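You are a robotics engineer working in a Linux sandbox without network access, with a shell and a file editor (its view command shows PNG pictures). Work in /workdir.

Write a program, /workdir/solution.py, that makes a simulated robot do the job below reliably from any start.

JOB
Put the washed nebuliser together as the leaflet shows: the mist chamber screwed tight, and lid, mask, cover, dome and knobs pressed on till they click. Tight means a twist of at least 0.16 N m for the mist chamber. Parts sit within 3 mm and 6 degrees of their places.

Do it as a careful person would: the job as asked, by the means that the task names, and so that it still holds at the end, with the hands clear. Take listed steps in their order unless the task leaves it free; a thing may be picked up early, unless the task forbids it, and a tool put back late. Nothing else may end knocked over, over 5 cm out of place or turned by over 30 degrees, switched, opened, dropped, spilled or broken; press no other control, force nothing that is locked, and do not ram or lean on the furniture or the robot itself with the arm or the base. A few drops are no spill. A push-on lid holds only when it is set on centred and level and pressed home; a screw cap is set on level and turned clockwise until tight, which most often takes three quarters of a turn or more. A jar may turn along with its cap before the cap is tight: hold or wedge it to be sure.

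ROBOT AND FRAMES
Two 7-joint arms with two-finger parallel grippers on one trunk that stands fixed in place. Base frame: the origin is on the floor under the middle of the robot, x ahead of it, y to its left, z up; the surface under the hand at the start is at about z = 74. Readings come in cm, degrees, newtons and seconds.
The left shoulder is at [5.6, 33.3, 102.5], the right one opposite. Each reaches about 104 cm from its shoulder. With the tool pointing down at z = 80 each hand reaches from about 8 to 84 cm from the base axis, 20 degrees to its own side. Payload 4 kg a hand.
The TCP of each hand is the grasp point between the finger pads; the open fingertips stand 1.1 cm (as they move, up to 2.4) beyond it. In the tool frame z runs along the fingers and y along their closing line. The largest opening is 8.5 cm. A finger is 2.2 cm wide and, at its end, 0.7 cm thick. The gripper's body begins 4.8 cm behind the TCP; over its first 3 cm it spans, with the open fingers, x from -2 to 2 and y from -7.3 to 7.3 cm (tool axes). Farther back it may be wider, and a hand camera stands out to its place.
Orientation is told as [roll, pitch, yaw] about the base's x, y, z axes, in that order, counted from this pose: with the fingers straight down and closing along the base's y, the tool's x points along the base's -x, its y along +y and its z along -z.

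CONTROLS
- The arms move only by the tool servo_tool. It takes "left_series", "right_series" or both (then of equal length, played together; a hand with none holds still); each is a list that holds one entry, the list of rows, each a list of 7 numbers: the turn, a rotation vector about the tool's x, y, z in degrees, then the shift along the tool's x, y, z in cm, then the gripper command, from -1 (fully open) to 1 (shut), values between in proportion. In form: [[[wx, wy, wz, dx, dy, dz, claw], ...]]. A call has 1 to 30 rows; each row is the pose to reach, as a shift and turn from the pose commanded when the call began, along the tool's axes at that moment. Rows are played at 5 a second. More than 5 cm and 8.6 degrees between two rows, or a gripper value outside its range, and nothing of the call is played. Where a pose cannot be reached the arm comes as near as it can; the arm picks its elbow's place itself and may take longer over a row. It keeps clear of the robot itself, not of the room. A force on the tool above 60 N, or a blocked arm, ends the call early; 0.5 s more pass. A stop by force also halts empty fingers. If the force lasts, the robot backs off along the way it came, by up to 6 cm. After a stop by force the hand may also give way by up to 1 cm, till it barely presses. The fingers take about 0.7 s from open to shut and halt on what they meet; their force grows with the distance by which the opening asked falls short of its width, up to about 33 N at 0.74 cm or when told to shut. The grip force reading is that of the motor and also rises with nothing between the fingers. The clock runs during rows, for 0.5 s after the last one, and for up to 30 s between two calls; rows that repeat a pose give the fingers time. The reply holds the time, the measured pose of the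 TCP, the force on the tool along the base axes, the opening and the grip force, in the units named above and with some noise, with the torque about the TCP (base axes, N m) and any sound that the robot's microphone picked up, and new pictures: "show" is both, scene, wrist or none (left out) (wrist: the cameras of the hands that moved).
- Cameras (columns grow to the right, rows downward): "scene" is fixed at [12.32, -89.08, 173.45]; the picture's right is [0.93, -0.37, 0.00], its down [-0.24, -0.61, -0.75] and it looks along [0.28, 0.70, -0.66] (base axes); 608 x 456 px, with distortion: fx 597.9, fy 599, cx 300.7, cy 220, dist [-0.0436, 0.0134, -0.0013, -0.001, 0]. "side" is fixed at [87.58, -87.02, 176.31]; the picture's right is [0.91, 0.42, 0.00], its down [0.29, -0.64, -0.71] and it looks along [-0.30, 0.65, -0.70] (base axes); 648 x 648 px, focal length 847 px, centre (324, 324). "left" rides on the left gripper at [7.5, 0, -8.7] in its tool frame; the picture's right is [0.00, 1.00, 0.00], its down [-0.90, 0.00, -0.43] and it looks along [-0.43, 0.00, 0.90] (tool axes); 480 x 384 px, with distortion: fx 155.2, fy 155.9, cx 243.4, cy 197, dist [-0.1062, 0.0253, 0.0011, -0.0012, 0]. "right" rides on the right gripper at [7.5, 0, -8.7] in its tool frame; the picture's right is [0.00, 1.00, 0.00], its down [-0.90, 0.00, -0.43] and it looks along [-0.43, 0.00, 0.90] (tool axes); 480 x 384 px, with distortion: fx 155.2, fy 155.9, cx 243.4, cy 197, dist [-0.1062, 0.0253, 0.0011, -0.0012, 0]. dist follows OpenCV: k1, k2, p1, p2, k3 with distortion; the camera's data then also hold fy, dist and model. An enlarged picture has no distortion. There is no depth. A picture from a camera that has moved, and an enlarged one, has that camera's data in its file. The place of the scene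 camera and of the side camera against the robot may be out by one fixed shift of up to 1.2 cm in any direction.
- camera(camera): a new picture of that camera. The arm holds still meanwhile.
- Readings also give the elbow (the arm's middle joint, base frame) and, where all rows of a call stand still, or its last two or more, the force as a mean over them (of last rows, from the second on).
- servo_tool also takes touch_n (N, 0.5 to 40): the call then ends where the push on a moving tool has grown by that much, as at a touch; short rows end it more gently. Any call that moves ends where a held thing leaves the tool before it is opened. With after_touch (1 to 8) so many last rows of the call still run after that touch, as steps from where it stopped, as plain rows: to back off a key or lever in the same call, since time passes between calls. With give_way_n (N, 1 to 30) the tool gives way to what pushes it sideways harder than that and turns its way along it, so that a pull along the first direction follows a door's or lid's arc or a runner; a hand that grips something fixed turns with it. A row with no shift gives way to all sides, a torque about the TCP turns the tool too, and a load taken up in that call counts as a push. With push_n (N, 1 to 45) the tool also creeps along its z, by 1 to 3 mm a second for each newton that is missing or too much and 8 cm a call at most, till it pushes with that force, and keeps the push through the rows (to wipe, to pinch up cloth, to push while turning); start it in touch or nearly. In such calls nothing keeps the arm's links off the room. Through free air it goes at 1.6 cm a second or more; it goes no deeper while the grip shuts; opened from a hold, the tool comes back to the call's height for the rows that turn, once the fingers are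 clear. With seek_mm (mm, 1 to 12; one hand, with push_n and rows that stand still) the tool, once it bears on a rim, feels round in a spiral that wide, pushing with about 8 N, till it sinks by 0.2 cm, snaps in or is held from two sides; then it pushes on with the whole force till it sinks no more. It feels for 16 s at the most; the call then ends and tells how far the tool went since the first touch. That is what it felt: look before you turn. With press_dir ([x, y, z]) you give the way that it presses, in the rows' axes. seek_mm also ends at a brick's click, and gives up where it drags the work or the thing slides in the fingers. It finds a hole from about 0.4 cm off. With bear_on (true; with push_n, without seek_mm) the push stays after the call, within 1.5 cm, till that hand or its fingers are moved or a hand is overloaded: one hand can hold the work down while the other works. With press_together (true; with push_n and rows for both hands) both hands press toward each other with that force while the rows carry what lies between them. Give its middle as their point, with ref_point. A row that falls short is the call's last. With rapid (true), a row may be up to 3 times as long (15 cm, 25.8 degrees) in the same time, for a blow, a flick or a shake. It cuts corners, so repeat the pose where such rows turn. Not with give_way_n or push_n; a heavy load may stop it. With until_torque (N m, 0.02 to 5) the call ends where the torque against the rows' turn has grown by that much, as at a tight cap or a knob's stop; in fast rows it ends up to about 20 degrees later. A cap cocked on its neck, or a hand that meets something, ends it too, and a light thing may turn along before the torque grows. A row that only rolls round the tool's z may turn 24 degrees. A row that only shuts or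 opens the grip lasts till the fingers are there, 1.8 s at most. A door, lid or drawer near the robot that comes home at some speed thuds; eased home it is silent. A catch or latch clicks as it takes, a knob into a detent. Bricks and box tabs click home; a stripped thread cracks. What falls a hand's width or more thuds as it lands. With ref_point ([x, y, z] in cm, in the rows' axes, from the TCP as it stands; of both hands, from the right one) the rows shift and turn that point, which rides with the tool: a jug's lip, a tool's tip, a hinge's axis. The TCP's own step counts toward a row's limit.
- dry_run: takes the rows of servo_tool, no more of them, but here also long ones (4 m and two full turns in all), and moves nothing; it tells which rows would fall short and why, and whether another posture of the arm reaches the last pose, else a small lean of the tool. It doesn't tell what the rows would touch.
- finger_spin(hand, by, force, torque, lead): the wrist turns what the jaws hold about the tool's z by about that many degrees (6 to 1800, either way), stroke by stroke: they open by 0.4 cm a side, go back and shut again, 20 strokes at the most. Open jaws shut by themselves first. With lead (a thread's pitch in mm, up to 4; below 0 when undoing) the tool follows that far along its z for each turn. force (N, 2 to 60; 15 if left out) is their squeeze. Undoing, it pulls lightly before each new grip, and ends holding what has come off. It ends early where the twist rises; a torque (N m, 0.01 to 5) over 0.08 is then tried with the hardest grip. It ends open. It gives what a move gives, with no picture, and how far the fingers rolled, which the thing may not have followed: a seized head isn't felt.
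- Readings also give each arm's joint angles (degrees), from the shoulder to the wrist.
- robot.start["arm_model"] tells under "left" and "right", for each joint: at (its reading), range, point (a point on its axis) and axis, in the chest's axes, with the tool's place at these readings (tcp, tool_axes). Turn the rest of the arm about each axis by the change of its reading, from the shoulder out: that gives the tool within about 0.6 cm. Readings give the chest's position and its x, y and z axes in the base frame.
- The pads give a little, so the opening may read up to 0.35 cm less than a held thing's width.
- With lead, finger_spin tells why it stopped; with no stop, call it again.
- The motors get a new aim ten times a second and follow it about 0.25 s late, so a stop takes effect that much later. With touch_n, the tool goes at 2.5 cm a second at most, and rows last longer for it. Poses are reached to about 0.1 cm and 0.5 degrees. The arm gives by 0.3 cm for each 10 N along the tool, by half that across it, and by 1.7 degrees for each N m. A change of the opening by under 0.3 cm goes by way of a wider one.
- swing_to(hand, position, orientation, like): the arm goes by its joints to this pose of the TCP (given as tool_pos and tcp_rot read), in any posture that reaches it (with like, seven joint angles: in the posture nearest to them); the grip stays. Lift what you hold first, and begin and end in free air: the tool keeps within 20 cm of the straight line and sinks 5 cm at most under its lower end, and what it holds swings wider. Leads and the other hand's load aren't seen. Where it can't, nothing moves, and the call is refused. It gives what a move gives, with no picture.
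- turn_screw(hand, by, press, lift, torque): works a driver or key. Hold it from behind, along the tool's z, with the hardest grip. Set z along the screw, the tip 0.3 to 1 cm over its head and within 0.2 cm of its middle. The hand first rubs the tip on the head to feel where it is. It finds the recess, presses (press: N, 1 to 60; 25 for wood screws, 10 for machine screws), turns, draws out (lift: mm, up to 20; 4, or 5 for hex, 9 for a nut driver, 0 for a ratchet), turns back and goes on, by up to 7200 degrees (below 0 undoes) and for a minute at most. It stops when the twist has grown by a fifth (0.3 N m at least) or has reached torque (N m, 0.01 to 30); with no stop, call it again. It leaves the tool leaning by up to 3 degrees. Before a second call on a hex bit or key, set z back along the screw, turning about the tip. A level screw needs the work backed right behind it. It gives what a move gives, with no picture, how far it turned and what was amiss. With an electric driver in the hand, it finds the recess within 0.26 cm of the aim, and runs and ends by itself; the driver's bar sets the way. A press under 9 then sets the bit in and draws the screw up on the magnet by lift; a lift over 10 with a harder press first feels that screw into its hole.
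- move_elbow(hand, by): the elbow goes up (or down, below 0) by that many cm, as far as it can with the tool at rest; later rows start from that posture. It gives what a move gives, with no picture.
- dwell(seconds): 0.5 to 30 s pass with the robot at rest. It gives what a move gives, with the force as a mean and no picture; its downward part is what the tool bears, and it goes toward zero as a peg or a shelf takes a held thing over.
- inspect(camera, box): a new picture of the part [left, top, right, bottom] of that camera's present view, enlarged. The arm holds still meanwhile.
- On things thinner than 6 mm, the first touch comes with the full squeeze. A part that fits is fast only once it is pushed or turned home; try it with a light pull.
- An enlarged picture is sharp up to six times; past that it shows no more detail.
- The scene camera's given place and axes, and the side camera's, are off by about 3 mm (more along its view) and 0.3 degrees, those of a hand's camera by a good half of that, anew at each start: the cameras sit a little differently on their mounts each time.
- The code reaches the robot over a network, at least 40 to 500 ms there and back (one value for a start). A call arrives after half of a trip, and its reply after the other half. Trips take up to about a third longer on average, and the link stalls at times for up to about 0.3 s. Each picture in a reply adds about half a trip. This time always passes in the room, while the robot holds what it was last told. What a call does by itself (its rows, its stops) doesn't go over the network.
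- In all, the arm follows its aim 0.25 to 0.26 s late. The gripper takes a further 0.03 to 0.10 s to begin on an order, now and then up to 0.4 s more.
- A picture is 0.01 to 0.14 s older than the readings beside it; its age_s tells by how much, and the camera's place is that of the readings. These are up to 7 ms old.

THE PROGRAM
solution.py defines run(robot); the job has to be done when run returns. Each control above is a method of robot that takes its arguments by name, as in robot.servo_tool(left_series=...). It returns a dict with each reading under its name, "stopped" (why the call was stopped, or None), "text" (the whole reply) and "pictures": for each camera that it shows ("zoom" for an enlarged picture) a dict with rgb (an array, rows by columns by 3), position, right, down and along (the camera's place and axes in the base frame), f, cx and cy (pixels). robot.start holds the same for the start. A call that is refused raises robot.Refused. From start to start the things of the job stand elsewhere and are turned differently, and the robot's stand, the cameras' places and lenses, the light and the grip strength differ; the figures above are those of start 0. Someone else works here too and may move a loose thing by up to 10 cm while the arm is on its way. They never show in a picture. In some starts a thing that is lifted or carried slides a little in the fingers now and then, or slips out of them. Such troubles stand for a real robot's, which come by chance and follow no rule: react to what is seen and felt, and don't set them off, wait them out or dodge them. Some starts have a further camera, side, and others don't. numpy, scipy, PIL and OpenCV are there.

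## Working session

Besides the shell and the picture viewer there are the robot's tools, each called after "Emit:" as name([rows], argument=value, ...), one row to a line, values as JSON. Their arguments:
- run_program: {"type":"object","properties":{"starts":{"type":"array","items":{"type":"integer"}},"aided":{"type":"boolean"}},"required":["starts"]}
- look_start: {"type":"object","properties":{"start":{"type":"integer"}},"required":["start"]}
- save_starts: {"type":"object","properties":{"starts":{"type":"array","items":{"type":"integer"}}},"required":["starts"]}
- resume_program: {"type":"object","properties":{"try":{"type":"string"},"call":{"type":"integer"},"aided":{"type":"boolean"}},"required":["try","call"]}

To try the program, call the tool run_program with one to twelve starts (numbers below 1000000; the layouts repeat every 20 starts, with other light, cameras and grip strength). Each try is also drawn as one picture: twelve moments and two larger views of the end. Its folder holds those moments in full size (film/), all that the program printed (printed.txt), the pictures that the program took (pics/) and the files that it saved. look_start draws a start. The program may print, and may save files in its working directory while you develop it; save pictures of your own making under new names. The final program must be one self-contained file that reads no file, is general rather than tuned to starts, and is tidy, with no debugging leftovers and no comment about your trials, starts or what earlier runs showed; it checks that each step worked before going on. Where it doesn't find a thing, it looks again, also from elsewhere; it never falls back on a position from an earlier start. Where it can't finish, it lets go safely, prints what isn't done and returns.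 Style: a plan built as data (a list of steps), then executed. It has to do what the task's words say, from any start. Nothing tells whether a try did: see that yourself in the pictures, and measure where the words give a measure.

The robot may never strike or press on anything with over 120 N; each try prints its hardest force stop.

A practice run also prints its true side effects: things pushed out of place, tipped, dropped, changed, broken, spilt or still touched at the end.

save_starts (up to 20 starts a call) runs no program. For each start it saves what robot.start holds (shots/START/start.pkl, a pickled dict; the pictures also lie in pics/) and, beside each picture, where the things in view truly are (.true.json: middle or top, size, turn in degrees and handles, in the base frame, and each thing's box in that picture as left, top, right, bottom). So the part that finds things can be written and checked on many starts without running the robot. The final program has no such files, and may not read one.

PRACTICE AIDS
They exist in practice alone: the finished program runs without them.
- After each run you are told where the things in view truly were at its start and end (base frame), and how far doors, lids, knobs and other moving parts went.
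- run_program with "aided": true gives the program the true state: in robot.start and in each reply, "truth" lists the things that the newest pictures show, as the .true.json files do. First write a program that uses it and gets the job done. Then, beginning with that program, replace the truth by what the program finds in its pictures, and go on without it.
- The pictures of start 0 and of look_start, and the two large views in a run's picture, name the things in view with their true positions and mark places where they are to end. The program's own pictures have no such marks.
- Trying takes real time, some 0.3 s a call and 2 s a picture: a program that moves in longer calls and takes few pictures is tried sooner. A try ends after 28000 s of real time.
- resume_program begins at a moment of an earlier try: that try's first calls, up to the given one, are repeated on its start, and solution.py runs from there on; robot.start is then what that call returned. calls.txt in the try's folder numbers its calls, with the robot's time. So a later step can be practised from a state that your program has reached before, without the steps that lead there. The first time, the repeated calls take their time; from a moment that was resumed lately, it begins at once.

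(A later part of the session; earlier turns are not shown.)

```bash
cd /workdir && ls && wc -l src/* && cat final.sh build.sh && cat src/g_job.py
```

```text
build.sh
dev
final.sh
old
pics
runs
shots
solution.py
src
start0
v
   86 src/a_head.py
  203 src/b_shapes.py
   77 src/c_things.py
  325 src/d_vision.py
  210 src/e_hand.py
  207 src/f_bench.py
  516 src/g_job.py
   47 src/z_dev.py
 1671 total
cd /workdir; cat src/[a-y]_*.py | grep -v -E '^\s*(for view in views: )?note\(' > solution.py; python -c "import solution"
cd /workdir; cat src/[a-y]_*.py src/z_dev.py > solution.py; python -m pyflakes solution.py 2>/dev/null; python -c "import solution"


# ---------------------------------------------------------------- the job

# Points from which the hand cameras take in the table.
STATIONS = [(36, -48), (60, -48), (60, -24), (36, -24), (36, 0), (60, 0), (36, 44), (60, 44), (60, 22), (36, 22)]
MORE_STATIONS = [(72, 12), (72, -12), (72, 34), (72, -36), (24, 30), (24, -30), (24, 8), (48, 10), (48, -12),
                 (48, 33), (48, -36), (48, -62), (48, 58)]
LIKELY, SURE = 0.2, 0.3  # least scores of a sighting: in the survey, and in a single picture
ATTEMPTS, SEARCHES = 12, 3  # for each step
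TIGHT_TORQUE = 0.26  # N m, well over the 0.16 that is asked
HOME_FORCE = 22  # N, more than the stiffest catch takes


class Job:
    def __init__(self, robot):
        readings = dict(robot.start)
        self.hands = [Hand(robot, side, readings) for side in ('right', 'left')]
        self.active = self.hands[0]
        self.bench = Bench(self.hands)
        self.trail = {}  # for each kind of part, the places along which it last went
        self.doubt = dict.fromkeys((step.part for step in PLAN), 0)  # from 2 on, it may have fallen over
        self.strikes = 0  # from 2 on, the held part is set down and taken anew
        self.vain_searches = 0

    # ---- getting about

    def travel(self, hand, target):
        """Sends the other hand to rest, then goes up as far as needed, over to the target, and down to it."""
        if self.active is not hand:
            self.travel(self.active, self.active.rest)
            self.active = hand
        if hand.wound_up() and target is not hand.rest:
            self.travel(hand, hand.rest)
            hand.swing(hand.rest)
        start, way = hand.pose, []
        if apart(start.p, target.p) > 1.5 or hand.miss(Pose(start.p, target.R)) > 1.0:
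            for z in np.arange(TABLE + 14, TABLE + 36, 2.0):
                way = [start.at_height(max(z, start.p[2])), target.at_height(max(z, target.p[2]))]
                poses = hand.path(*way)[len(hand.path(way[0])) - 1:]
                if self.bench.clearance(np.vstack([pose.out(hand.skin()) for pose in poses])) > 2.0:
                    break
        if way and hand.go(*way) or hand.miss(target) > 0.6 and hand.blocked(target, 2.0, 6):
            raise Setback('the hand met something on its way')
        if hand.miss(target) > 1.5 and target is not hand.rest:
            raise Setback('the hand fell short')

    def hover(self, hand, point, height, yaws=(90, 135, -90)):
        """Brings the hand's camera over a point, or as near as the area that is known to be free allows."""
        point = np.array([point[0], point[1], 0.0])
        while self.bench.area is not None and outside(self.bench.area, point) > 0 and apart(point, hand.shoulder) > 30:
            point -= normed((point - hand.shoulder) * [1, 1, 0])
        poses = [hand.over(point, yaw * hand.sign, height) for yaw in yaws]
        pose = next((pose for pose in poses if hand.reaches(pose)), poses[0])
        while self.bench.clearance(pose.out(hand.skin())) < 3:
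            pose = hand.over(point, heading(-pose.R[:, 0]), pose.p[2] + 1)
        self.travel(hand, pose)

    def nearest_hand(self, point):
        """The hand to look at a point with; one that holds a part goes on with it."""
        if self.active.held:
            return self.active
        return min(self.hands, key=lambda hand: apart(hand.shoulder, point) - 5 * (hand is self.active))

    # ---- finding things

    def view_from_above(self, point):
        hand = self.nearest_hand(point)
        self.hover(hand, point, TABLE + 27)
        return hand.look(hand.pose.out(hand.lens.eye + [[-14, -25, 35], [20, 0, 35], [-14, 25, 35]]))

    def survey(self):
        """Finds the unit and the parts, and measures how the cameras sit on the hands."""
        for hand in self.hands:
            hand.grip(8.5)
            hand.swing(hand.rest)
        views = [(self.view_from_above(point), self.active) for point in STATIONS]
        self.bench.unit = sight_unit([view for view, _ in views])
        for hand in reversed(self.hands):
            self.calibrate(hand)
        for view, hand in views:
            view.remount(hand.mount)
        self.bench.take_stock([view for view, _ in views], self.doubt, LIKELY)
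        note('survey', None, [], *[f'{b.kind.name.split()[1]} {b.score:.2f}' for b in self.bench.loose])
        self.bench.mark_out()

    def calibrate(self, hand):
        """Measures how the hand's camera sits on its mount, from the unit as seen from several sides."""
        unit = self.bench.unit
        for _ in range(2):
            views = []
            for yaw, height in ((50, 19), (110, 22), (170, 16), (230, 19), (80, 16)):
                self.hover(hand, unit.pose.p, TABLE + height, [hand.sign * hand.bearing(unit.pose.p) + yaw])
                views.append(hand.look(unit.skin()))
                mount = mount_error(views, unit) if len(views) >= 3 else None
                if mount is not None:
                    hand.mount = mount
                    note('mount', None, [], len(views), mount)
                    return
            self.find_unit()
        raise Setback('the unit cannot be made out')

    def find_unit(self):
        """Finds the unit anew, with all that sits on it."""
        unit = self.bench.unit
        for offset in ((0, 0, 0), (0, 10, 0), (0, -10, 0), (-10, 0, 0), (10, 0, 0)):
            view = self.view_from_above(unit.pose.p + offset)
            carried = [Body(body.kind, unit.pose.inverse() @ body.pose) for body in self.bench.mounted.values()]
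            seen = sight_unit([view], carried, [unit.pose])
            note('unit', view, [seen], round(seen.score, 2), seen.pose.p - unit.pose.p)
            if seen.score > 0.5:
                self.bench.move_unit(seen.pose)
                return view
        raise Setback('the unit is not to be seen')

    def take_stock(self, view):
        self.bench.strike_off(view, self.active.obstructions())
        self.bench.take_stock([view], [kind for kind, doubt in self.doubt.items() if doubt < 2], SURE)

    def examine(self, kind, near):
        """A part near a point, however it lies, from close looks from three sides; None if it is not there."""
        hand, views = self.nearest_hand(near), []
        for angle in (90, 180, 270):
            self.hover(hand, near + 8.5 * turn('z', hand.bearing(near) + angle)[:, 0], near[2] + 15)
            views.append(hand.look(near + (kind.size + 3) * AROUND))
        known = self.bench.bodies()
        body = locate(views, kind, near, known)
        if body is None:
            for view in views: note('examine', view, [], kind.name, 'NONE', near)
            return None
        colour = np.mean([colouring(view, body, known) for view in views])
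        for view in views: note('examine', view, [body], kind.name, round(body.score, 2), round(colour, 2), near, body.middle, round(body.pose.tilt()), others=known)
        if body.score < 0.57 or colour < 0.3:
            return None
        if body.upright():
            x, y, z = body.middle - UP * kind.height / 2
            body.pose = placed(x, y, z if z > TABLE + 0.5 else TABLE, heading(body.pose.R[:, 0]))
        return body

    def search(self, kind):
        """Looks for a part along the way it went, then from station to station; closely if it may have fallen."""
        bench, ruled_out = self.bench, []
        trail = self.trail.get(kind, [bench.unit.pose.p])
        for point in trail + sorted(STATIONS + MORE_STATIONS, key=lambda point: apart(point, trail[0])):
            view = self.view_from_above(point)
            self.take_stock(view)
            pixels = view.spots(kind, view.unexplained(kind, bench.bodies()), 3) if self.doubt[kind] >= 2 else []
            spots = [bench.spot_at(view, pixel, kind) for pixel in pixels]
            note('search', view, bench.loose, kind.name, [b.middle for b in bench.parts(kind)], spots)
            for spot in spots:
                new = all(apart(spot, other) > 2 for other in ruled_out)
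                if new and bench.missing(kind) and outside(bench.area, spot) < 8:
                    ruled_out.append(spot)
                    body = self.examine(kind, spot)
                    if body:
                        bench.admit(body)
            if not bench.missing(kind):
                return
        if not bench.parts(kind):
            self.doubt[kind] += 2
            self.vain_searches += 1
            raise Setback('it is nowhere to be seen')

    def lose(self, body, why):
        """Gives up what was known of a part's place."""
        self.bench.loose.remove(body)
        self.trail[body.kind] = [body.middle]
        self.doubt[body.kind] += 1
        raise Setback(why)

    # ---- taking and moving parts

    def take(self, grasp, body):
        hand, kind = grasp.hand, body.kind
        self.bench.tried.append(grasp.pose)
        standoff = body.skin()[:, 2].max() + 2.5 - grasp.pose.out(fingers(grasp.width).skin)[:, 2].min()
        hand.aim_fingers(grasp.opening)
        self.travel(hand, grasp.pose.shifted(standoff * UP))
        view, hidden = hand.look(body.surroundings(1.5)), hand.obstructions() + self.bench.bodies(body)
        seen = slide(view, Body(kind, body.pose), 1.2, hidden, view.likeness(kind))
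        fit(view, seen, [0.4, 0.4, 0, 0, 0, 10 * (not kind.round)], hidden)
        note('pick', view, [seen], kind.name, hand.side, round(seen.score, 2), seen.pose.p - body.pose.p, round(grasp.merit, 1), round(grasp.opening - grasp.width, 1), others=hidden)
        if seen.score < 0.52:
            self.lose(body, 'it is not where it was seen')
        target, body.pose = seen.pose @ body.pose.inverse() @ grasp.pose, seen.pose
        hand.go(target.shifted((standoff - 1.5) * UP), step=1.5)
        if hand.blocked(target, 0.8, 4):
            self.lose(body, 'a finger came down on something')
        hand.settle(target, 0.1)
        hand.grip(0)
        if not -0.6 < hand.width - grasp.width < 0.4:
            hand.grip(grasp.opening)
            self.lose(body, 'the fingers did not shut on it')
        self.bench.loose.remove(body)
        self.trail[kind] = [body.middle]
        hold = hand.pose.inverse() @ body.pose.shifted(-hand.pose.into(target.p)[1] * hand.pose.R[:, 1])
        if kind.round and body.upright():
            hold = Pose(hold.p, hand.pose.R.T @ turn('z', heading(hand.pose.R[:, 1]) - 90))
        hand.held, hand.held_width, self.strikes = Body(kind, hold), hand.width, 0
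        view = hand.look(body.surroundings(0.8))
        seen = fit(view, hand.load(), [0.2, 0.2, 0, 0, 0, 2 * (not kind.round)], [hand.fingers()])
        note('grip', view, [seen], round(seen.score, 2), (seen.pose.p - hand.load().pose.p) @ hand.pose.R, others=[hand.fingers()])
        hand.held = Body(kind, hand.pose.inverse() @ seen.pose)

    def set_down(self, hand, step):
        way = self.bench.setting_down(hand, hand.held, hand.width, step)
        if way is None:
            raise Setback('there is no room to set it down')
        self.bench.tried.append(way.pose)
        self.travel(hand, way.pose.shifted(2.5 * UP))
        if not hand.blocked(way.pose.shifted(0.3 * UP), 0.5, 4):
            hand.go(way.pose.shifted(-1.2 * UP), step=0.2, rest=0, touch_n=4)
        part, hand.held = hand.load(), None
        note('down', None, [], part.middle, round(part.pose.tilt()), round(part.foot(), 2), round(way.merit, 1))
        hand.grip(way.opening)
        hand.go(hand.pose.shifted(UP * (part.kind.size + 4)), step=1.5)
        self.trail[part.kind] = [part.middle]
        if self.doubt[part.kind] < 2 and part.upright():
            self.bench.loose.append(Body(part.kind, placed(*part.pose.p[:2], TABLE, heading(part.pose.R[:, 0]))))
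        else:
            self.doubt[part.kind] += 2

    def fetch(self, step):
        """Gets the part into a hand that can put it in its place; first stands it up or moves it if need be."""
        bench, kind = self.bench, step.part
        for _ in range(5):
            if not bench.parts(kind) or self.doubt[kind] >= 2 and bench.missing(kind):
                self.search(kind)
            ways = []
            for hand in self.hands:
                for placing in bench.placings(hand, step)[:1]:
                    for body in filter(Body.upright, bench.parts(kind)):
                        for grasp in bench.upright_grasps(hand, kind, body.pose, 11, [2.0, 1.1], body)[:1]:
                            merit = min(grasp.merit, placing.merit, 0.8) - apart(hand.shoulder, body.middle) / 50
                            ways.append((merit, grasp, body))
            if ways:
                _, grasp, body = max(ways, key=lambda way: way[0])
                self.take(grasp, body)
                return grasp.hand
            body = bench.parts(kind)[0]
            grasp = bench.moving_grasp(body, step)
            if grasp is None:
                self.lose(body, 'no hand can get at it')
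            self.take(grasp, body)
            self.strikes = 2
            self.set_down(grasp.hand, step)
        raise Setback('it does not come to stand within reach')

    # ---- putting parts in their places

    def measure_hold(self, hand):
        """Sees how the part sits between the fingers, where it may have slid."""
        part, tool, hidden = hand.load(), hand.pose, [hand.fingers()]
        view = hand.look(part.surroundings(0.8))
        pads = Pose(tool.out([0, 0, tip_length(hand.width) - 0.7]), tool.R)
        level = [fit(view, Body(part.kind, part.pose.shifted(depth * tool.R[:, 2])),
                     [aside, 0.05, down, 0, 0, 0.5], hidden, frame=pads)
                 for depth, aside, down in ((0, 0.3, 0.03), (0, 0.03, 0.3), (0.4, 0.03, 0.3), (0.8, 0.03, 0.3))]
        tipped = [slide(view, Body(part.kind, pads @ Pose(np.zeros(3), turn('y', pitch)) @ pads.inverse() @ part.pose),
                        1.4, hidden, view.likeness(part.kind), tool.R.T[::2]) for pitch in range(-32, 33, 8)]
        tipped = [fit(view, body, [0.4, 0.05, 0.4, 0, 5, 0.5], hidden, (0.3, 0.2, 0.12, 0.08), pads)
                  for body in ranked(tipped)[:3]]
        best = max(level + tipped, key=lambda body: body.score + 0.15 * (body in level) + 0.03 * (body in level[:2]))
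        note('hold', view, [best], part.kind.name, *[(round(b.score, 2), (b.pose.p - part.pose.p) @ tool.R, round(b.pose.tilt(), 1)) for b in (best if best in level else ranked(level)[0], ranked(tipped)[0])], 'SLID' * (best in tipped), others=hidden)
        hand.held = Body(part.kind, tool.inverse() @ best.pose)
        if best.score < 0.5 or best.pose.tilt() > 8 or apart(best.pose.out(UP * part.kind.tips), tool.p) > 0.7:
            self.strikes += 2
            raise Setback('it has slid in the fingers')

    def measure_base(self, view, step, hidden):
        """Sees exactly where the thing is that the step's part goes onto, and tells whether it is there at all."""
        bench, base = self.bench, self.bench.base_of(step)
        hidden = hidden + [body for body in bench.mounted.values() if body is not base]
        freedom = [0.3, 0.3, 0, 0, 0, 0.5 * (base is bench.unit)]
        tries = [Body(base.kind, base.pose), slide(view, Body(base.kind, base.pose), 0.8, hidden)]
        seen = ranked(fit(view, body, freedom, hidden) for body in tries)[0]
        note('base', view, [seen], round(seen.score, 2), seen.pose.p - base.pose.p, others=hidden)
        if seen.score < 0.45:
            return False
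        if base is bench.unit:
            bench.move_unit(seen.pose)
        base.pose = seen.pose
        return True

    def seated_pose(self, hand, step):
        """The tool's pose, near the present one, with the held part on its seat."""
        part, seat = hand.load().pose, self.bench.seat_of(step)
        level = spin(np.degrees(np.cross(part.R[:, 2], UP))) if part.tilt() > 1.5 else np.eye(3)
        twist = 0 if step.part.round else wrap(2 * (heading(seat.R[:, 0]) - heading(part.R[:, 0]))) / 2
        return Pose(seat.p, turn('z', twist) @ level @ part.R) @ hand.held.pose.inverse()

    def line_up(self, hand, step):
        """Carries the held part over its place; gives the tool's pose that seats it."""
        bench = self.bench
        placings = bench.placings(hand, step)
        if not placings:
            self.strikes += 2
            raise Setback('this hand does not reach its place')
        self.travel(hand, placings[0].pose.shifted(UP * (step.entry + 2.8)))
        self.measure_hold(hand)
        bench.tried.append(placings[0].pose)
        place = Body(step.part, bench.seat_of(step)).surroundings(1.5)
        view = hand.look(np.vstack([bench.base_of(step).skin(), place]))
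        if not self.measure_base(view, step, hand.obstructions()):
            raise Setback('its place is not where it was')
        goal = self.seated_pose(hand, step)
        tips = goal.shifted(0.3 * UP).out(fingers(hand.width).skin)
        if bench.clearance(tips, *bench.loose, *bench.mounted.values()) < 0:
            self.strikes += 2
            raise Setback('it has slid too far up between the fingers')
        return goal

    def let_in(self, hand, goal, step):
        """Lets the held part down into its place, feeling for the way in where it bears on a rim."""
        hand.go(goal.shifted(UP * (step.entry + 1.2)), step=1.0)
        above = goal.shifted(UP * (step.entry + 0.5))
        hand.go(above, step=0.5)
        hand.settle(above, 0.06)
        home = goal.p[2] + (0.75 if step.fixing == 'screw' else 0.35)
        hand.go(goal.shifted(-0.5 * UP), step=0.2, rest=0, touch_n=3)
        note('touch', None, [], 3, hand.pose.p - goal.p)
        if hand.pose.p[2] > home:
            hand.go(goal.at_height(hand.pose.p[2] + 0.1), rest=2)
            hand.go(goal.shifted(-0.5 * UP), step=0.15, rest=0, touch_n=7)
            note('touch', None, [], 7, hand.pose.p - goal.p)
        for width in (2, 4):
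            if hand.pose.p[2] > home:
                hand.push(9, seek_mm=width)
                note('seek', None, [], hand.pose.p - goal.p)
        if hand.pose.p[2] > home:
            self.strikes += 1
            raise Setback('it did not go in')

    def seat(self, hand):
        """Presses a part lightly home, and lets go."""
        hand.push(6)
        hand.push(2)
        note('press', None, [], 2, hand.pose.p - _T['goal'].p, hand.heard)
        hand.release()

    def click(self, hand):
        """Presses a part on till it clicks, and lets go. One that does not click is left to right itself."""
        held, first = hand.held, hand.pose
        for _ in range(3):
            for force in (12, 20, 26):
                hand.push(force)
                note('press', None, [], force, hand.pose.p - _T['goal'].p, hand.heard)
                if hand.clicked():
                    break
            hand.push(2)
            hand.release()
            if hand.clicked():
                return
            hand.go(first.shifted(0.3 * UP), rest=2)
            hand.grip(0)
            hand.held = held
            if not hand.holding():
                break
        self.strikes += 1
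        raise Setback('it did not click')

    def screw(self, hand):
        """Screws a part tight, and lets go. One that sticks before it is down is taken off again."""
        hand.push(6)
        hand.push(2)
        held, hand.held = hand.held, None
        rolled = 0
        for _ in range(3):
            reply = hand.call('finger_spin', hand=hand.side, by=720, force=20, torque=TIGHT_TORQUE, lead=3)
            note('spin', None, [], reply['fingers rolled'], reply['stopped'], hand.pose.p - _T['goal'].p)
            rolled += abs(reply['fingers rolled'])
            if 'torque' in str(reply['stopped']):
                if rolled > 270:
                    return hand.release()
                break
        hand.call('finger_spin', hand=hand.side, by=-720, force=30, lead=-3)
        hand.grip(0)
        hand.held = held
        self.strikes += 2
        raise Setback('it did not screw down tight')

    def press_home(self, step):
        """Presses with the fingertips on top of a part that sits in its place."""
        grasps = self.bench.pressings(step)
        if not grasps:
            raise Setback(f'no hand can press on the {step.part.name}')
        hand, top = grasps[0].hand, grasps[0].pose
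        hand.aim_fingers(grasps[0].width)
        self.travel(hand, top.shifted(3 * UP))
        hand.heard = ''
        hand.go(top.shifted(-0.5 * UP), step=0.3, rest=0, touch_n=3)
        hand.push(HOME_FORCE)
        note('home', None, [], step.part.name, hand.pose.p - top.p, hand.heard)
        hand.push(2)
        hand.go(top.shifted(4 * UP), step=1.5)
        if 'pop' in hand.heard and not hand.clicked():
            raise Setback(f'the {step.part.name} came loose')

    def confirm(self, step):
        """Sees whether the step's part sits in its place, and notes it there if so."""
        hand, bench, kind = self.active, self.bench, step.part
        tries = [Body(kind, bench.seat_of(step)) for _ in range(2)]
        view, hidden = hand.look(tries[0].surroundings(1.0)), hand.obstructions() + bench.bodies()
        slide(view, tries[1], 0.5, hidden)
        seen = ranked(fit(view, body, [0.1, 0.1, 0.15, 1, 1, 0], hidden) for body in tries)[0]
        note('check', view, [seen], round(seen.score, 2), seen.pose.p - bench.seat_of(step).p, round(seen.pose.tilt(), 1), others=hidden)
        if seen.score < 0.45 or np.linalg.norm(seen.pose.p - bench.seat_of(step).p) > 0.3:
            self.find_unit()
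            middle = Body(kind, bench.seat_of(step)).middle
            found = self.examine(kind, middle)
            if np.linalg.norm(found.middle - middle) > 0.5 if found else colouring(view, seen, hidden) < 0.2:
                self.doubt[kind] += 2
                self.trail[kind] = [middle]
                return False
        bench.mounted[step] = Body(kind, bench.seat_of(step))
        return True

    # ---- carrying out the plan

    def recover(self, step):
        """After a setback: lifts the hand, looks about, and sets down a part that has to be taken anew."""
        hand = self.active
        if hand.held and not hand.holding():
            kind, hand.held = hand.held.kind, None
            first, last = self.trail[kind][0], hand.pose.p
            self.trail[kind] = [(first + last) / 2, last, first]
            self.doubt[kind] += 2
        hand.go(hand.pose.at_height(max(hand.pose.p[2], min(hand.pose.p[2] + 6, TABLE + 27))), step=1.5)
        if not hand.held:
            hand.grip(8.5)
        self.take_stock(self.find_unit())
        if hand.held and self.strikes >= 2:
            self.doubt[hand.held.kind] += 1
            self.set_down(hand, step)

    def complete(self, step):
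        self.bench.tried, self.vain_searches = [], 0
        for attempt in range(ATTEMPTS):
            if self.vain_searches >= SEARCHES:
                break
            try:
                if attempt:
                    self.recover(step)
                hand = self.active if self.active.held else self.fetch(step)
                goal = self.line_up(hand, step)
                hand.heard = ''
                self.let_in(hand, goal, step)
                getattr(self, step.fixing)(hand)
                hand.go(hand.pose.shifted(UP * (step.part.height - step.part.tips + 4)), step=1.5)
                if self.confirm(step):
                    return True
                raise Setback('it does not sit in its place')
            except Setback as setback:
                print(f'{step.part.name}: {setback}')
        return False

    def to_do(self):
        return [step for step in PLAN if step not in self.bench.mounted]

    def loosened(self):
        return any(hand.popped for hand in self.hands)

    def press_over(self):
        """If a catch was heard to let go, presses all clicked parts home again; the lid by way of the mask."""
        if self.loosened():
            self.find_unit()
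            for step in PLAN:
                if step.fixing == 'click' and all(other.onto is not step.part for other in PLAN):
                    self.press_home(step)
            for hand in self.hands:
                hand.popped = False

    def look_over(self):
        """Sees that the parts that show from outside still sit in their places, and strikes off those that do not."""
        sound = []
        self.find_unit()
        for step in reversed(PLAN):
            part = self.bench.mounted.get(step)
            if part and all(apart(part.middle, other.middle) > 1.5 for other in sound):
                del self.bench.mounted[step]
                if self.confirm(step):
                    sound.append(part)

    def finish(self):
        """Sets down what is still held, and takes the hands out of the way."""
        hand = self.active
        if hand.holding():
            hand.go(hand.pose.shifted(4 * UP), step=1.5)
            self.set_down(hand, self.to_do()[0])
        hand.held = None
        self.travel(hand, hand.rest)


def insist(action):
    """Tries an action up to three times, and tells whether it went through."""
    for _ in range(3):
        try:
            action()
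            return True
        except Setback as setback:
            print(f'{action.__name__}: {setback}')
    return False


def run(robot):
    job = Job(robot)
    if insist(job.survey):
        for _ in range(3):
            if job.to_do() and all(job.complete(step) for step in job.to_do()):
                insist(job.press_over)
                insist(job.look_over)
            else:
                break
    insist(job.finish)
    undone = ', '.join([step.part.name for step in job.to_do()] + ['a catch that let go'] * job.loosened())
    print(f'Not done: {undone}' if undone else 'The nebuliser is put together.')
```

```bash
cd /workdir && cat src/a_head.py src/c_things.py src/e_hand.py
```

```text
"""Puts the washed nebuliser together as its leaflet shows. Units: cm, degrees, newtons."""
import functools
import math
from dataclasses import dataclass

import cv2
import numpy as np
from scipy.optimize import least_squares
from scipy.spatial import ConvexHull
from scipy.spatial.transform import Rotation

TABLE = 74.0
NEAREST = 18.0
UP = np.array([0.0, 0.0, 1.0])
AROUND = np.vstack([np.eye(3), -np.eye(3)])
FINGERS_DOWN = np.diag([-1.0, 1.0, -1.0])


def turn(axis, degrees):
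    return Rotation.from_euler(axis, degrees, degrees=True).as_matrix()


def spin(vector):
    return Rotation.from_rotvec(vector, degrees=True).as_matrix()


def spin_of(R):
    return Rotation.from_matrix(R).as_rotvec(degrees=True)


def normed(v):
    return v / np.maximum(np.linalg.norm(v, axis=-1, keepdims=True), 1e-9)


def wrap(degrees):
    return (degrees + 180) % 360 - 180


def heading(v):
    return math.degrees(math.atan2(v[1], v[0]))


def apart(a, b):
    """Distance between two points as seen from above."""
    return math.hypot(a[0] - b[0], a[1] - b[1])


def outside(hull, points):
    """How far points lie outside a convex outline as seen from above."""
    return (points[..., :2] @ hull[:, :2].T + hull[:, 2]).max(-1)


def lattice(*axes):
    return np.stack(np.meshgrid(*axes, indexing='ij'), -1).reshape(-1, len(axes)).astype(float)


@dataclass(frozen=True, eq=False)
class Pose:
    p: np.ndarray
    R: np.ndarray

    def __matmul__(self, other):
        return Pose(self.p + self.R @ other.p, self.R @ other.R)

    def inverse(self):
        return Pose(-self.p @ self.R, self.R.T)

    def out(self, points):
        return np.asarray(points, float) @ self.R.T + self.p

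    def into(self, points):
        return (np.asarray(points, float) - self.p) @ self.R

    def shifted(self, by):
        return Pose(self.p + by, self.R)

    def at_height(self, z):
        return Pose(np.array([self.p[0], self.p[1], z]), self.R)

    def tilt(self):
        return math.degrees(math.acos(np.clip(self.R[2, 2], -1, 1)))


def placed(x, y, z, yaw=0.0):
    return Pose(np.array([x, y, z], float), turn('z', yaw))


# ---------------------------------------------------------------- the nebuliser

DECK = 7.0
TANK, FLOAT_WELL, FILTER_WELL = (-6.11, 0.79, DECK), (1.33, -0.39, DECK), (8.53, 3.63, DECK)
DUCT_WELLS = (-1.30, 5.02, DECK), (3.31, 5.03, DECK)
SHAFTS = (3.74, -4.60, DECK), (8.95, -3.98, DECK)
BLUE = [(-0.98, 0.52)]

UNIT = Kind('unit', [
    Turned([(3.1, 0), (3.1, 0.73), (2.56, 0.73), (2.56, 2.08), (2.1, 2.08), (2.1, 0), (0.9, 0), (0, 0)], TANK),
    well(0.96, 1.275, 1.27, FLOAT_WELL), well(1.66, 1.97, 1.28, FILTER_WELL),
    *(well(0.94, 1.255, 1.27, at) for at in DUCT_WELLS), *(rod(0.295, 1.15, at) for at in SHAFTS)],
    [(-0.03, 0.08)], round=False)
HOUSING = Kind('housing', [Block((-11.5, -7.25, 0), (11.5, 7.25, DECK), 0.5)], round=False)
RINGS = Kind('sockets', [well(1.9, 3.1, 1, TANK), rod(0.9, 1, TANK), *UNIT.pieces[1:]])

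FILTER = Kind('air filter', [plug(1.6, 2.0, 0.11)],
              [(0.02, 0.06)], (-2.2, -0.6), grip=(3.2, 1.35), waists=[(3.2, 1.0)], reversible=True)
FLOAT = Kind('water float', [plug(0.9, 2.36, 0.15)],
             [(1.4, -0.1), (0.8, -0.05)], grip=(1.8, 1.45), waists=[(1.8, 1.2)], reversible=True)
COVER = Kind('filter cover', [cap(2.02, 2.3, 2.2, 2.43)],
             [(-0.03, 0.08)], (-0.9, 0.6), grip=(4.6, 0.6), waists=[(4.6, 1.3)])
DOME = Kind('float dome', [cap(1.32, 1.6, 3.1, 3.3)],
            [(-0.12, 0.14)], (-0.9, 0.5), grip=(3.2, 1.2), waists=[(3.2, 1.8)])
KNOB = Kind('control knob', [cap(0.33, 1.33, 1.3, 1.73)],
            BLUE, grip=(2.7, 0.4), waists=[(2.7, 0.9)])
DUCT = Kind('air duct', [Block((-3.38, -1.05, 2.2), (3.38, 1.05, 4.0), 0.53),
                         rod(0.9, 2.4, (-2.3, 0, 0)), rod(0.9, 2.4, (2.3, 0, 0))],
            BLUE, grip=(2.2, 2.1), waists=[(6.8, 3.2)], round=False)
SEAL = Kind('tank seal', [Turned([(1.75, 0), (2.03, 0), (2.03, 0.8), (2.5, 0.8), (2.5, 1.27), (1.87, 1.27),
                                  (1.75, 1.15), (1.75, 0)])],
            [(0.63, -0.55)], grip=(5.0, 0.75), waists=[(5.0, 1.05), (4.1, 0.2)])
CUP = Kind('solution cup', [Turned([(0, 0), (1.27, 0), (1.27, 0.3), (1.6, 1.4), (1.6, 2.16), (2.33, 2.16), (2.33, 2.5),
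                                    (2.0, 2.5), (2.0, 3.67), (1.7, 3.67), (1.7, 2.5), (1.0, 0.3), (0, 0.3)])],
           [(0.15, -0.9)], grip=(4.0, 2.65), waists=[(4.7, 2.35), (3.2, 1.5)])
CHAMBER = Kind('mist chamber', [Turned([(2.62, 0), (2.95, 0), (2.91, 1.1), (2.91, 7.45), (2.74, 7.45), (2.62, 7.35),
                                        (2.62, 4.98), (2.13, 4.98), (2.13, 4.9), (2.62, 4.9), (2.62, 0)])],
               [(-0.11, 0.12), (-0.2, 0.2), (-0.4, 0.33), (-0.7, 0.46)], (-1.3, 0.3),
               grip=(5.8, 4.5), waists=[(5.8, 4.2)])
GUARD = Kind('splash guard', [Turned([(0, 0), (2.5, 0), (2.5, 0.3), (0.69, 0.3), (0.69, 3.08), (0, 3.08)])],
             [(-0.92, -0.41)], grip=(1.4, 1.9), waists=[(5.0, 0.15)])
LID = Kind('chamber lid', [Turned([(0.9, 0.8), (2.3, 0.8), (2.3, 0), (2.58, 0), (2.58, 0.8), (2.87, 0.8), (2.87, 1.31),
                                   (1.19, 1.31), (1.19, 3.39), (1.09, 3.48), (0.9, 3.48), (0.9, 0.8)])],
           BLUE, grip=(2.4, 1.65), waists=[(5.8, 1.1)])
MASK = Kind('face mask', [Turned([(1.22, 0), (1.51, 0), (1.51, 2.4), (2.9, 4.48), (2.9, 5.23), (2.7, 5.36),
                                  (2.42, 5.36), (2.42, 4.45), (1.22, 2.4), (1.22, 0)])],
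            [(-0.49, -0.02)], grip=(5.8, 3.8), waists=[(5.8, 5.0), (3.0, 1.0)])


@dataclass(frozen=True)
class Step:
    """A part goes straight down onto a thing, to a seat in that thing's frame; it begins to enter `entry` higher."""
    part: Kind
    onto: Kind
    seat: tuple
    entry: float
    fixing: str


# The leaflet's steps, in its order.
PLAN = [
    Step(FILTER, UNIT, FILTER_WELL, 1.3, 'seat'),
    Step(FLOAT, UNIT, FLOAT_WELL, 1.3, 'seat'),
    Step(COVER, UNIT, FILTER_WELL, 2.0, 'click'),
    Step(DOME, UNIT, FLOAT_WELL, 2.4, 'click'),
    Step(KNOB, UNIT, SHAFTS[0], 1.2, 'click'),
    Step(KNOB, UNIT, SHAFTS[1], 1.2, 'click'),
    Step(DUCT, UNIT, tuple(np.mean(DUCT_WELLS, 0)), 1.3, 'seat'),
    Step(SEAL, UNIT, (*TANK[:2], DECK + 1.4), 0.8, 'seat'),
    Step(CUP, SEAL, (0, 0, -0.9), 2.2, 'seat'),
    Step(CHAMBER, UNIT, (*TANK[:2], DECK + 0.9), 3.4, 'screw'),
    Step(GUARD, CHAMBER, (0, 0, 5.2), 2.3, 'seat'),
    Step(LID, CHAMBER, (0, 0, 6.7), 1.6, 'click'),
    Step(MASK, LID, (0, 0, 1.2), 2.2, 'click'),
]


# ---------------------------------------------------------------- the hands

class Setback(Exception):
    """Something did not go as meant, and the step has to be tried anew."""


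def tool_axes(yaw, lean=0.0, roll=0.0):
    """Fingers down and the camera on the side that `yaw` points away from; `lean` tips the fingers toward `yaw`."""
    return turn('z', yaw) @ turn('x', roll) @ turn('y', -lean) @ FINGERS_DOWN


def tip_length(width):
    """How far the fingertips stand beyond the TCP at an opening."""
    return 1.1 + 5.7 * (math.sqrt(1 - (0.643 - (8.5 - width) / 11.4) ** 2) - 0.766)


@functools.lru_cache(maxsize=None)
def fingers(width):
    tip, half = tip_length(width), width / 2
    return Kind('fingers', [block for s in (-1, 1) for block in (
        Block((-1.1, s * half, tip - 3.8), (1.1, s * (half + 0.7), tip)),
        Block((-1.1, s * (half + 0.7), tip - 3.8), (1.1, s * (half + 1.4), tip - 0.7)),
        Block((-1.5, s * (half + 0.5), -4.8), (1.5, s * (half + 2.9), tip - 3.4)))])


BULK = Kind('gripper body, camera and wrist', [
    Block((-2, -7.3, -7.8), (2, 7.3, -4.8)), Block((-7, -2.5, -17), (-4, 2.5, -9)),
    Block((5, -2.5, -13), (10, 2.5, -6.7)), Block((4, -4.5, -23), (9, 4.5, -16)),
    *(rod(4.5, 4, (0, 0, -11.8 - 4 * i)) for i in range(7))])


class Hand:
    def __init__(self, robot, side, readings):
        self.robot, self.side, self.readings = robot, side, readings
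        self.sign = 1 if side == 'left' else -1
        model = robot.start['arm_model'][side]
        joints = np.array(model['point'])
        self.shoulder = np.array(robot.start['chest position']) + [*joints[0][:2], joints[1][2]]
        self.upper, self.fore = np.linalg.norm(joints[3] - joints[1]), np.linalg.norm(joints[5] - joints[3])
        self.length = np.linalg.norm(joints[5] - model['tcp'])
        self.rest = Pose(np.array([38.0, 50 * self.sign, TABLE + 30]), tool_axes(90 * self.sign))
        self.lens = View(robot.start['pictures'][side])
        self.lens.given = self.pose.inverse() @ self.lens.given
        self.mount = np.zeros(6)
        self.lens.remount(self.mount)
        self.claw = -1.0
        self.held, self.held_width = None, 0.0
        self.heard, self.popped = '', False

    def read(self, name):
        return self.readings[f'{self.side}_{name}']

    @property
    def pose(self):
        return Pose(np.array(self.read('tool_pos'), float), turn('xyz', self.read('tcp_rot')) @ FINGERS_DOWN)

    @property
    def width(self):
        return round(max(float(self.read('grip_width')), 0.0), 1)

    def call(self, control, **arguments):
        try:
            reply = getattr(self.robot, control)(**arguments)
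        except self.robot.Refused as refusal:
            raise Setback(f'a call was refused ({refusal})')
        self.readings.update(reply)
        self.heard += str(reply.get('heard', ''))
        self.popped |= 'pop' in str(reply.get('heard', ''))
        return reply

    def holding(self):
        return self.held is not None and self.width > self.held_width - 0.8

    def load(self):
        """The held part where it now is."""
        return Body(self.held.kind, self.pose @ self.held.pose)

    def skin(self):
        """Points all over the hand and what it holds, in the tool's frame."""
        return np.vstack([BULK.skin, fingers(self.width).skin] + ([self.held.skin()] if self.held else []))

    def wound_up(self):
        angles = self.read('joint angles')
        return abs(angles[0]) > 135 or abs(angles[2]) > 120

    def posture(self, pose):
        """The span from shoulder to wrist, and the wrist's bend and roll, with the elbow up."""
        arm = pose.p - self.length * pose.R[:, 2] - self.shoulder
        span, along = np.linalg.norm(arm), normed(arm)
        a = (span ** 2 + self.upper ** 2 - self.fore ** 2) / (2 * span)
        elbow = a * along + math.sqrt(max(self.upper ** 2 - a * a, 0)) * normed(UP - along[2] * along)
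        fore = normed(arm - elbow) @ pose.R
        return span, math.degrees(math.acos(np.clip(fore[2], -1, 1))), -self.sign * heading(fore)

    def reaches(self, pose):
        span, bend, roll = self.posture(pose)
        from_other_arm = apart(pose.p - self.length * pose.R[:, 2], self.shoulder * [1, -1, 1])
        return 25.5 < span < 71.5 and 12 < bend < 110 and abs(roll) < 160 and from_other_arm > 28

    def bearing(self, point):
        return heading(point - self.shoulder)

    def play(self, rows, **options):
        series = [[[float(v) for v in row] for row in rows]]
        return self.call('servo_tool', **{self.side + '_series': series}, **options)

    def path(self, *targets, step=4.5):
        """Poses through the targets, turning the way round that keeps the wrist off its stop."""
        poses, roll = [self.pose], self.read('joint angles')[6]
        for target in targets:
            first = poses[-1]
            rel = first.R.T @ target.R
            twist = heading((rel[0, 0] + rel[1, 1], rel[1, 0] - rel[0, 1]))
            tilt, ways = spin_of(rel @ turn('z', -twist)), []
            for angle in (twist, twist - math.copysign(360, twist)):
                n = 1 + int(max(np.linalg.norm(target.p - first.p) / step, math.hypot(angle, *tilt) / 8.0))
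                leg = [Pose(first.p + s * (target.p - first.p), first.R @ spin(s * tilt) @ turn('z', s * angle))
                       for s in np.arange(1, n + 1) / n]
                ways.append((np.unwrap([roll] + [self.posture(pose)[2] for pose in leg], period=360)[-1], leg))
                if abs(ways[0][0]) < 190:
                    break
            roll, leg = min(ways, key=lambda way: abs(way[0]))
            poses += leg
        return poses[1:]

    def go(self, *targets, step=4.5, rest=1, **options):
        """Moves through the targets, and tells whether something stopped the move."""
        poses, origin = self.path(*targets, step=step) + [targets[-1]] * rest, self.pose
        while poses:
            batch, poses = poses[:30], poses[30:]
            steps = [origin.inverse() @ pose for pose in batch]
            count = next((i for i, s in enumerate(steps) if np.linalg.norm(spin_of(s.R)) > 170), len(steps))
            batch, poses = batch[:count], batch[count:] + poses
            reply = self.play([[*spin_of(s.R), *s.p, self.claw] for s in steps[:count]], **options)
            if self.held and not self.holding():
                raise Setback('it left the fingers')
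            if reply['stopped']:
                return True
            origin = batch[-1]
        return False

    def blocked(self, target, step, touch):
        """Feels its way to a pose, and tells whether it is stopped short of it twice."""
        return all(self.go(target, step=step, touch_n=touch) and self.miss(target) > 0.3 for _ in range(2))

    def miss(self, target):
        """How far the tool is from a pose, with a degree counted as a millimetre."""
        error = self.pose.inverse() @ target
        return max(np.linalg.norm(error.p), 0.1 * np.linalg.norm(spin_of(error.R)))

    def settle(self, target, within):
        for share in (1.0, 0.7, 0.7, 0.5):
            if self.miss(target) < within:
                break
            self.go(target.shifted((1 - share) * (self.pose.p - target.p)), step=1.5, rest=2)

    def aim_fingers(self, width):
        self.claw = float(np.clip(1 - 2 * width / 8.5, -1, 1))

    def grip(self, width):
        self.aim_fingers(width)
        self.play([[0, 0, 0, 0, 0, 0, self.claw]] * 2)

    def release(self):
        self.held = None
        self.grip(max(self.width, self.held_width + 0.9))

    def push(self, force, **options):
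        """Presses along the fingers with a force."""
        self.play([[0, 0, 0, 0, 0, 0, self.claw]] * 6, push_n=force, **options)

    def clicked(self):
        """Whether a catch was heard to take, and not to let go after that."""
        return self.heard.rfind('snap') > self.heard.rfind('pop')

    def swing(self, target):
        """Goes to a pose in free air by the joints, into the plain elbow-up posture."""
        like = [-self.sign * self.bearing(target.p), 20, 0, 85, 0, 75, self.posture(target)[2]]
        orientation = Rotation.from_matrix(target.R @ FINGERS_DOWN).as_euler('xyz', degrees=True)
        return self.call('swing_to', hand=self.side, position=[float(v) for v in target.p],
                         orientation=[float(v) for v in orientation], like=[float(v) for v in like])

    def look(self, points, margin=5):
        """An enlarged picture of the hand's camera that takes in these points."""
        pixels, size = self.lens.project(self.pose.into(points)), self.lens.size
        low, high = np.clip(pixels.min(0) - margin, 0, size), np.clip(pixels.max(0) + margin, 0, size)
        half = size / 2 * np.clip(((high - low) / size).max(), 1 / 6, 1)
        middle = np.clip((low + high) / 2, half, size - half)
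        box = [int(round(v)) for v in (*(middle - half), *(middle + half))]
        return View(self.robot.inspect(camera=self.side, box=box)['pictures']['zoom'], self.mount)

    def fingers(self):
        return Body(fingers(self.width), self.pose)

    def obstructions(self):
        """What rides in front of the hand's camera."""
        return [self.fingers()] + ([self.load()] if self.held else [])

    def over(self, point, yaw, height):
        """The pose with the camera above a point, drawn in toward the shoulder as far as the reach needs."""
        pose = Pose(np.array([point[0], point[1], height]), tool_axes(yaw))
        pose = pose.shifted(-(pose.R @ self.lens.eye) * [1, 1, 0])
        outward = normed((pose.p - self.shoulder) * [1, 1, 0])
        while self.posture(pose)[0] > 71:
            pose = pose.shifted(-outward)
        while self.posture(pose)[0] < 33:
            pose = pose.shifted(outward)
        return pose
```

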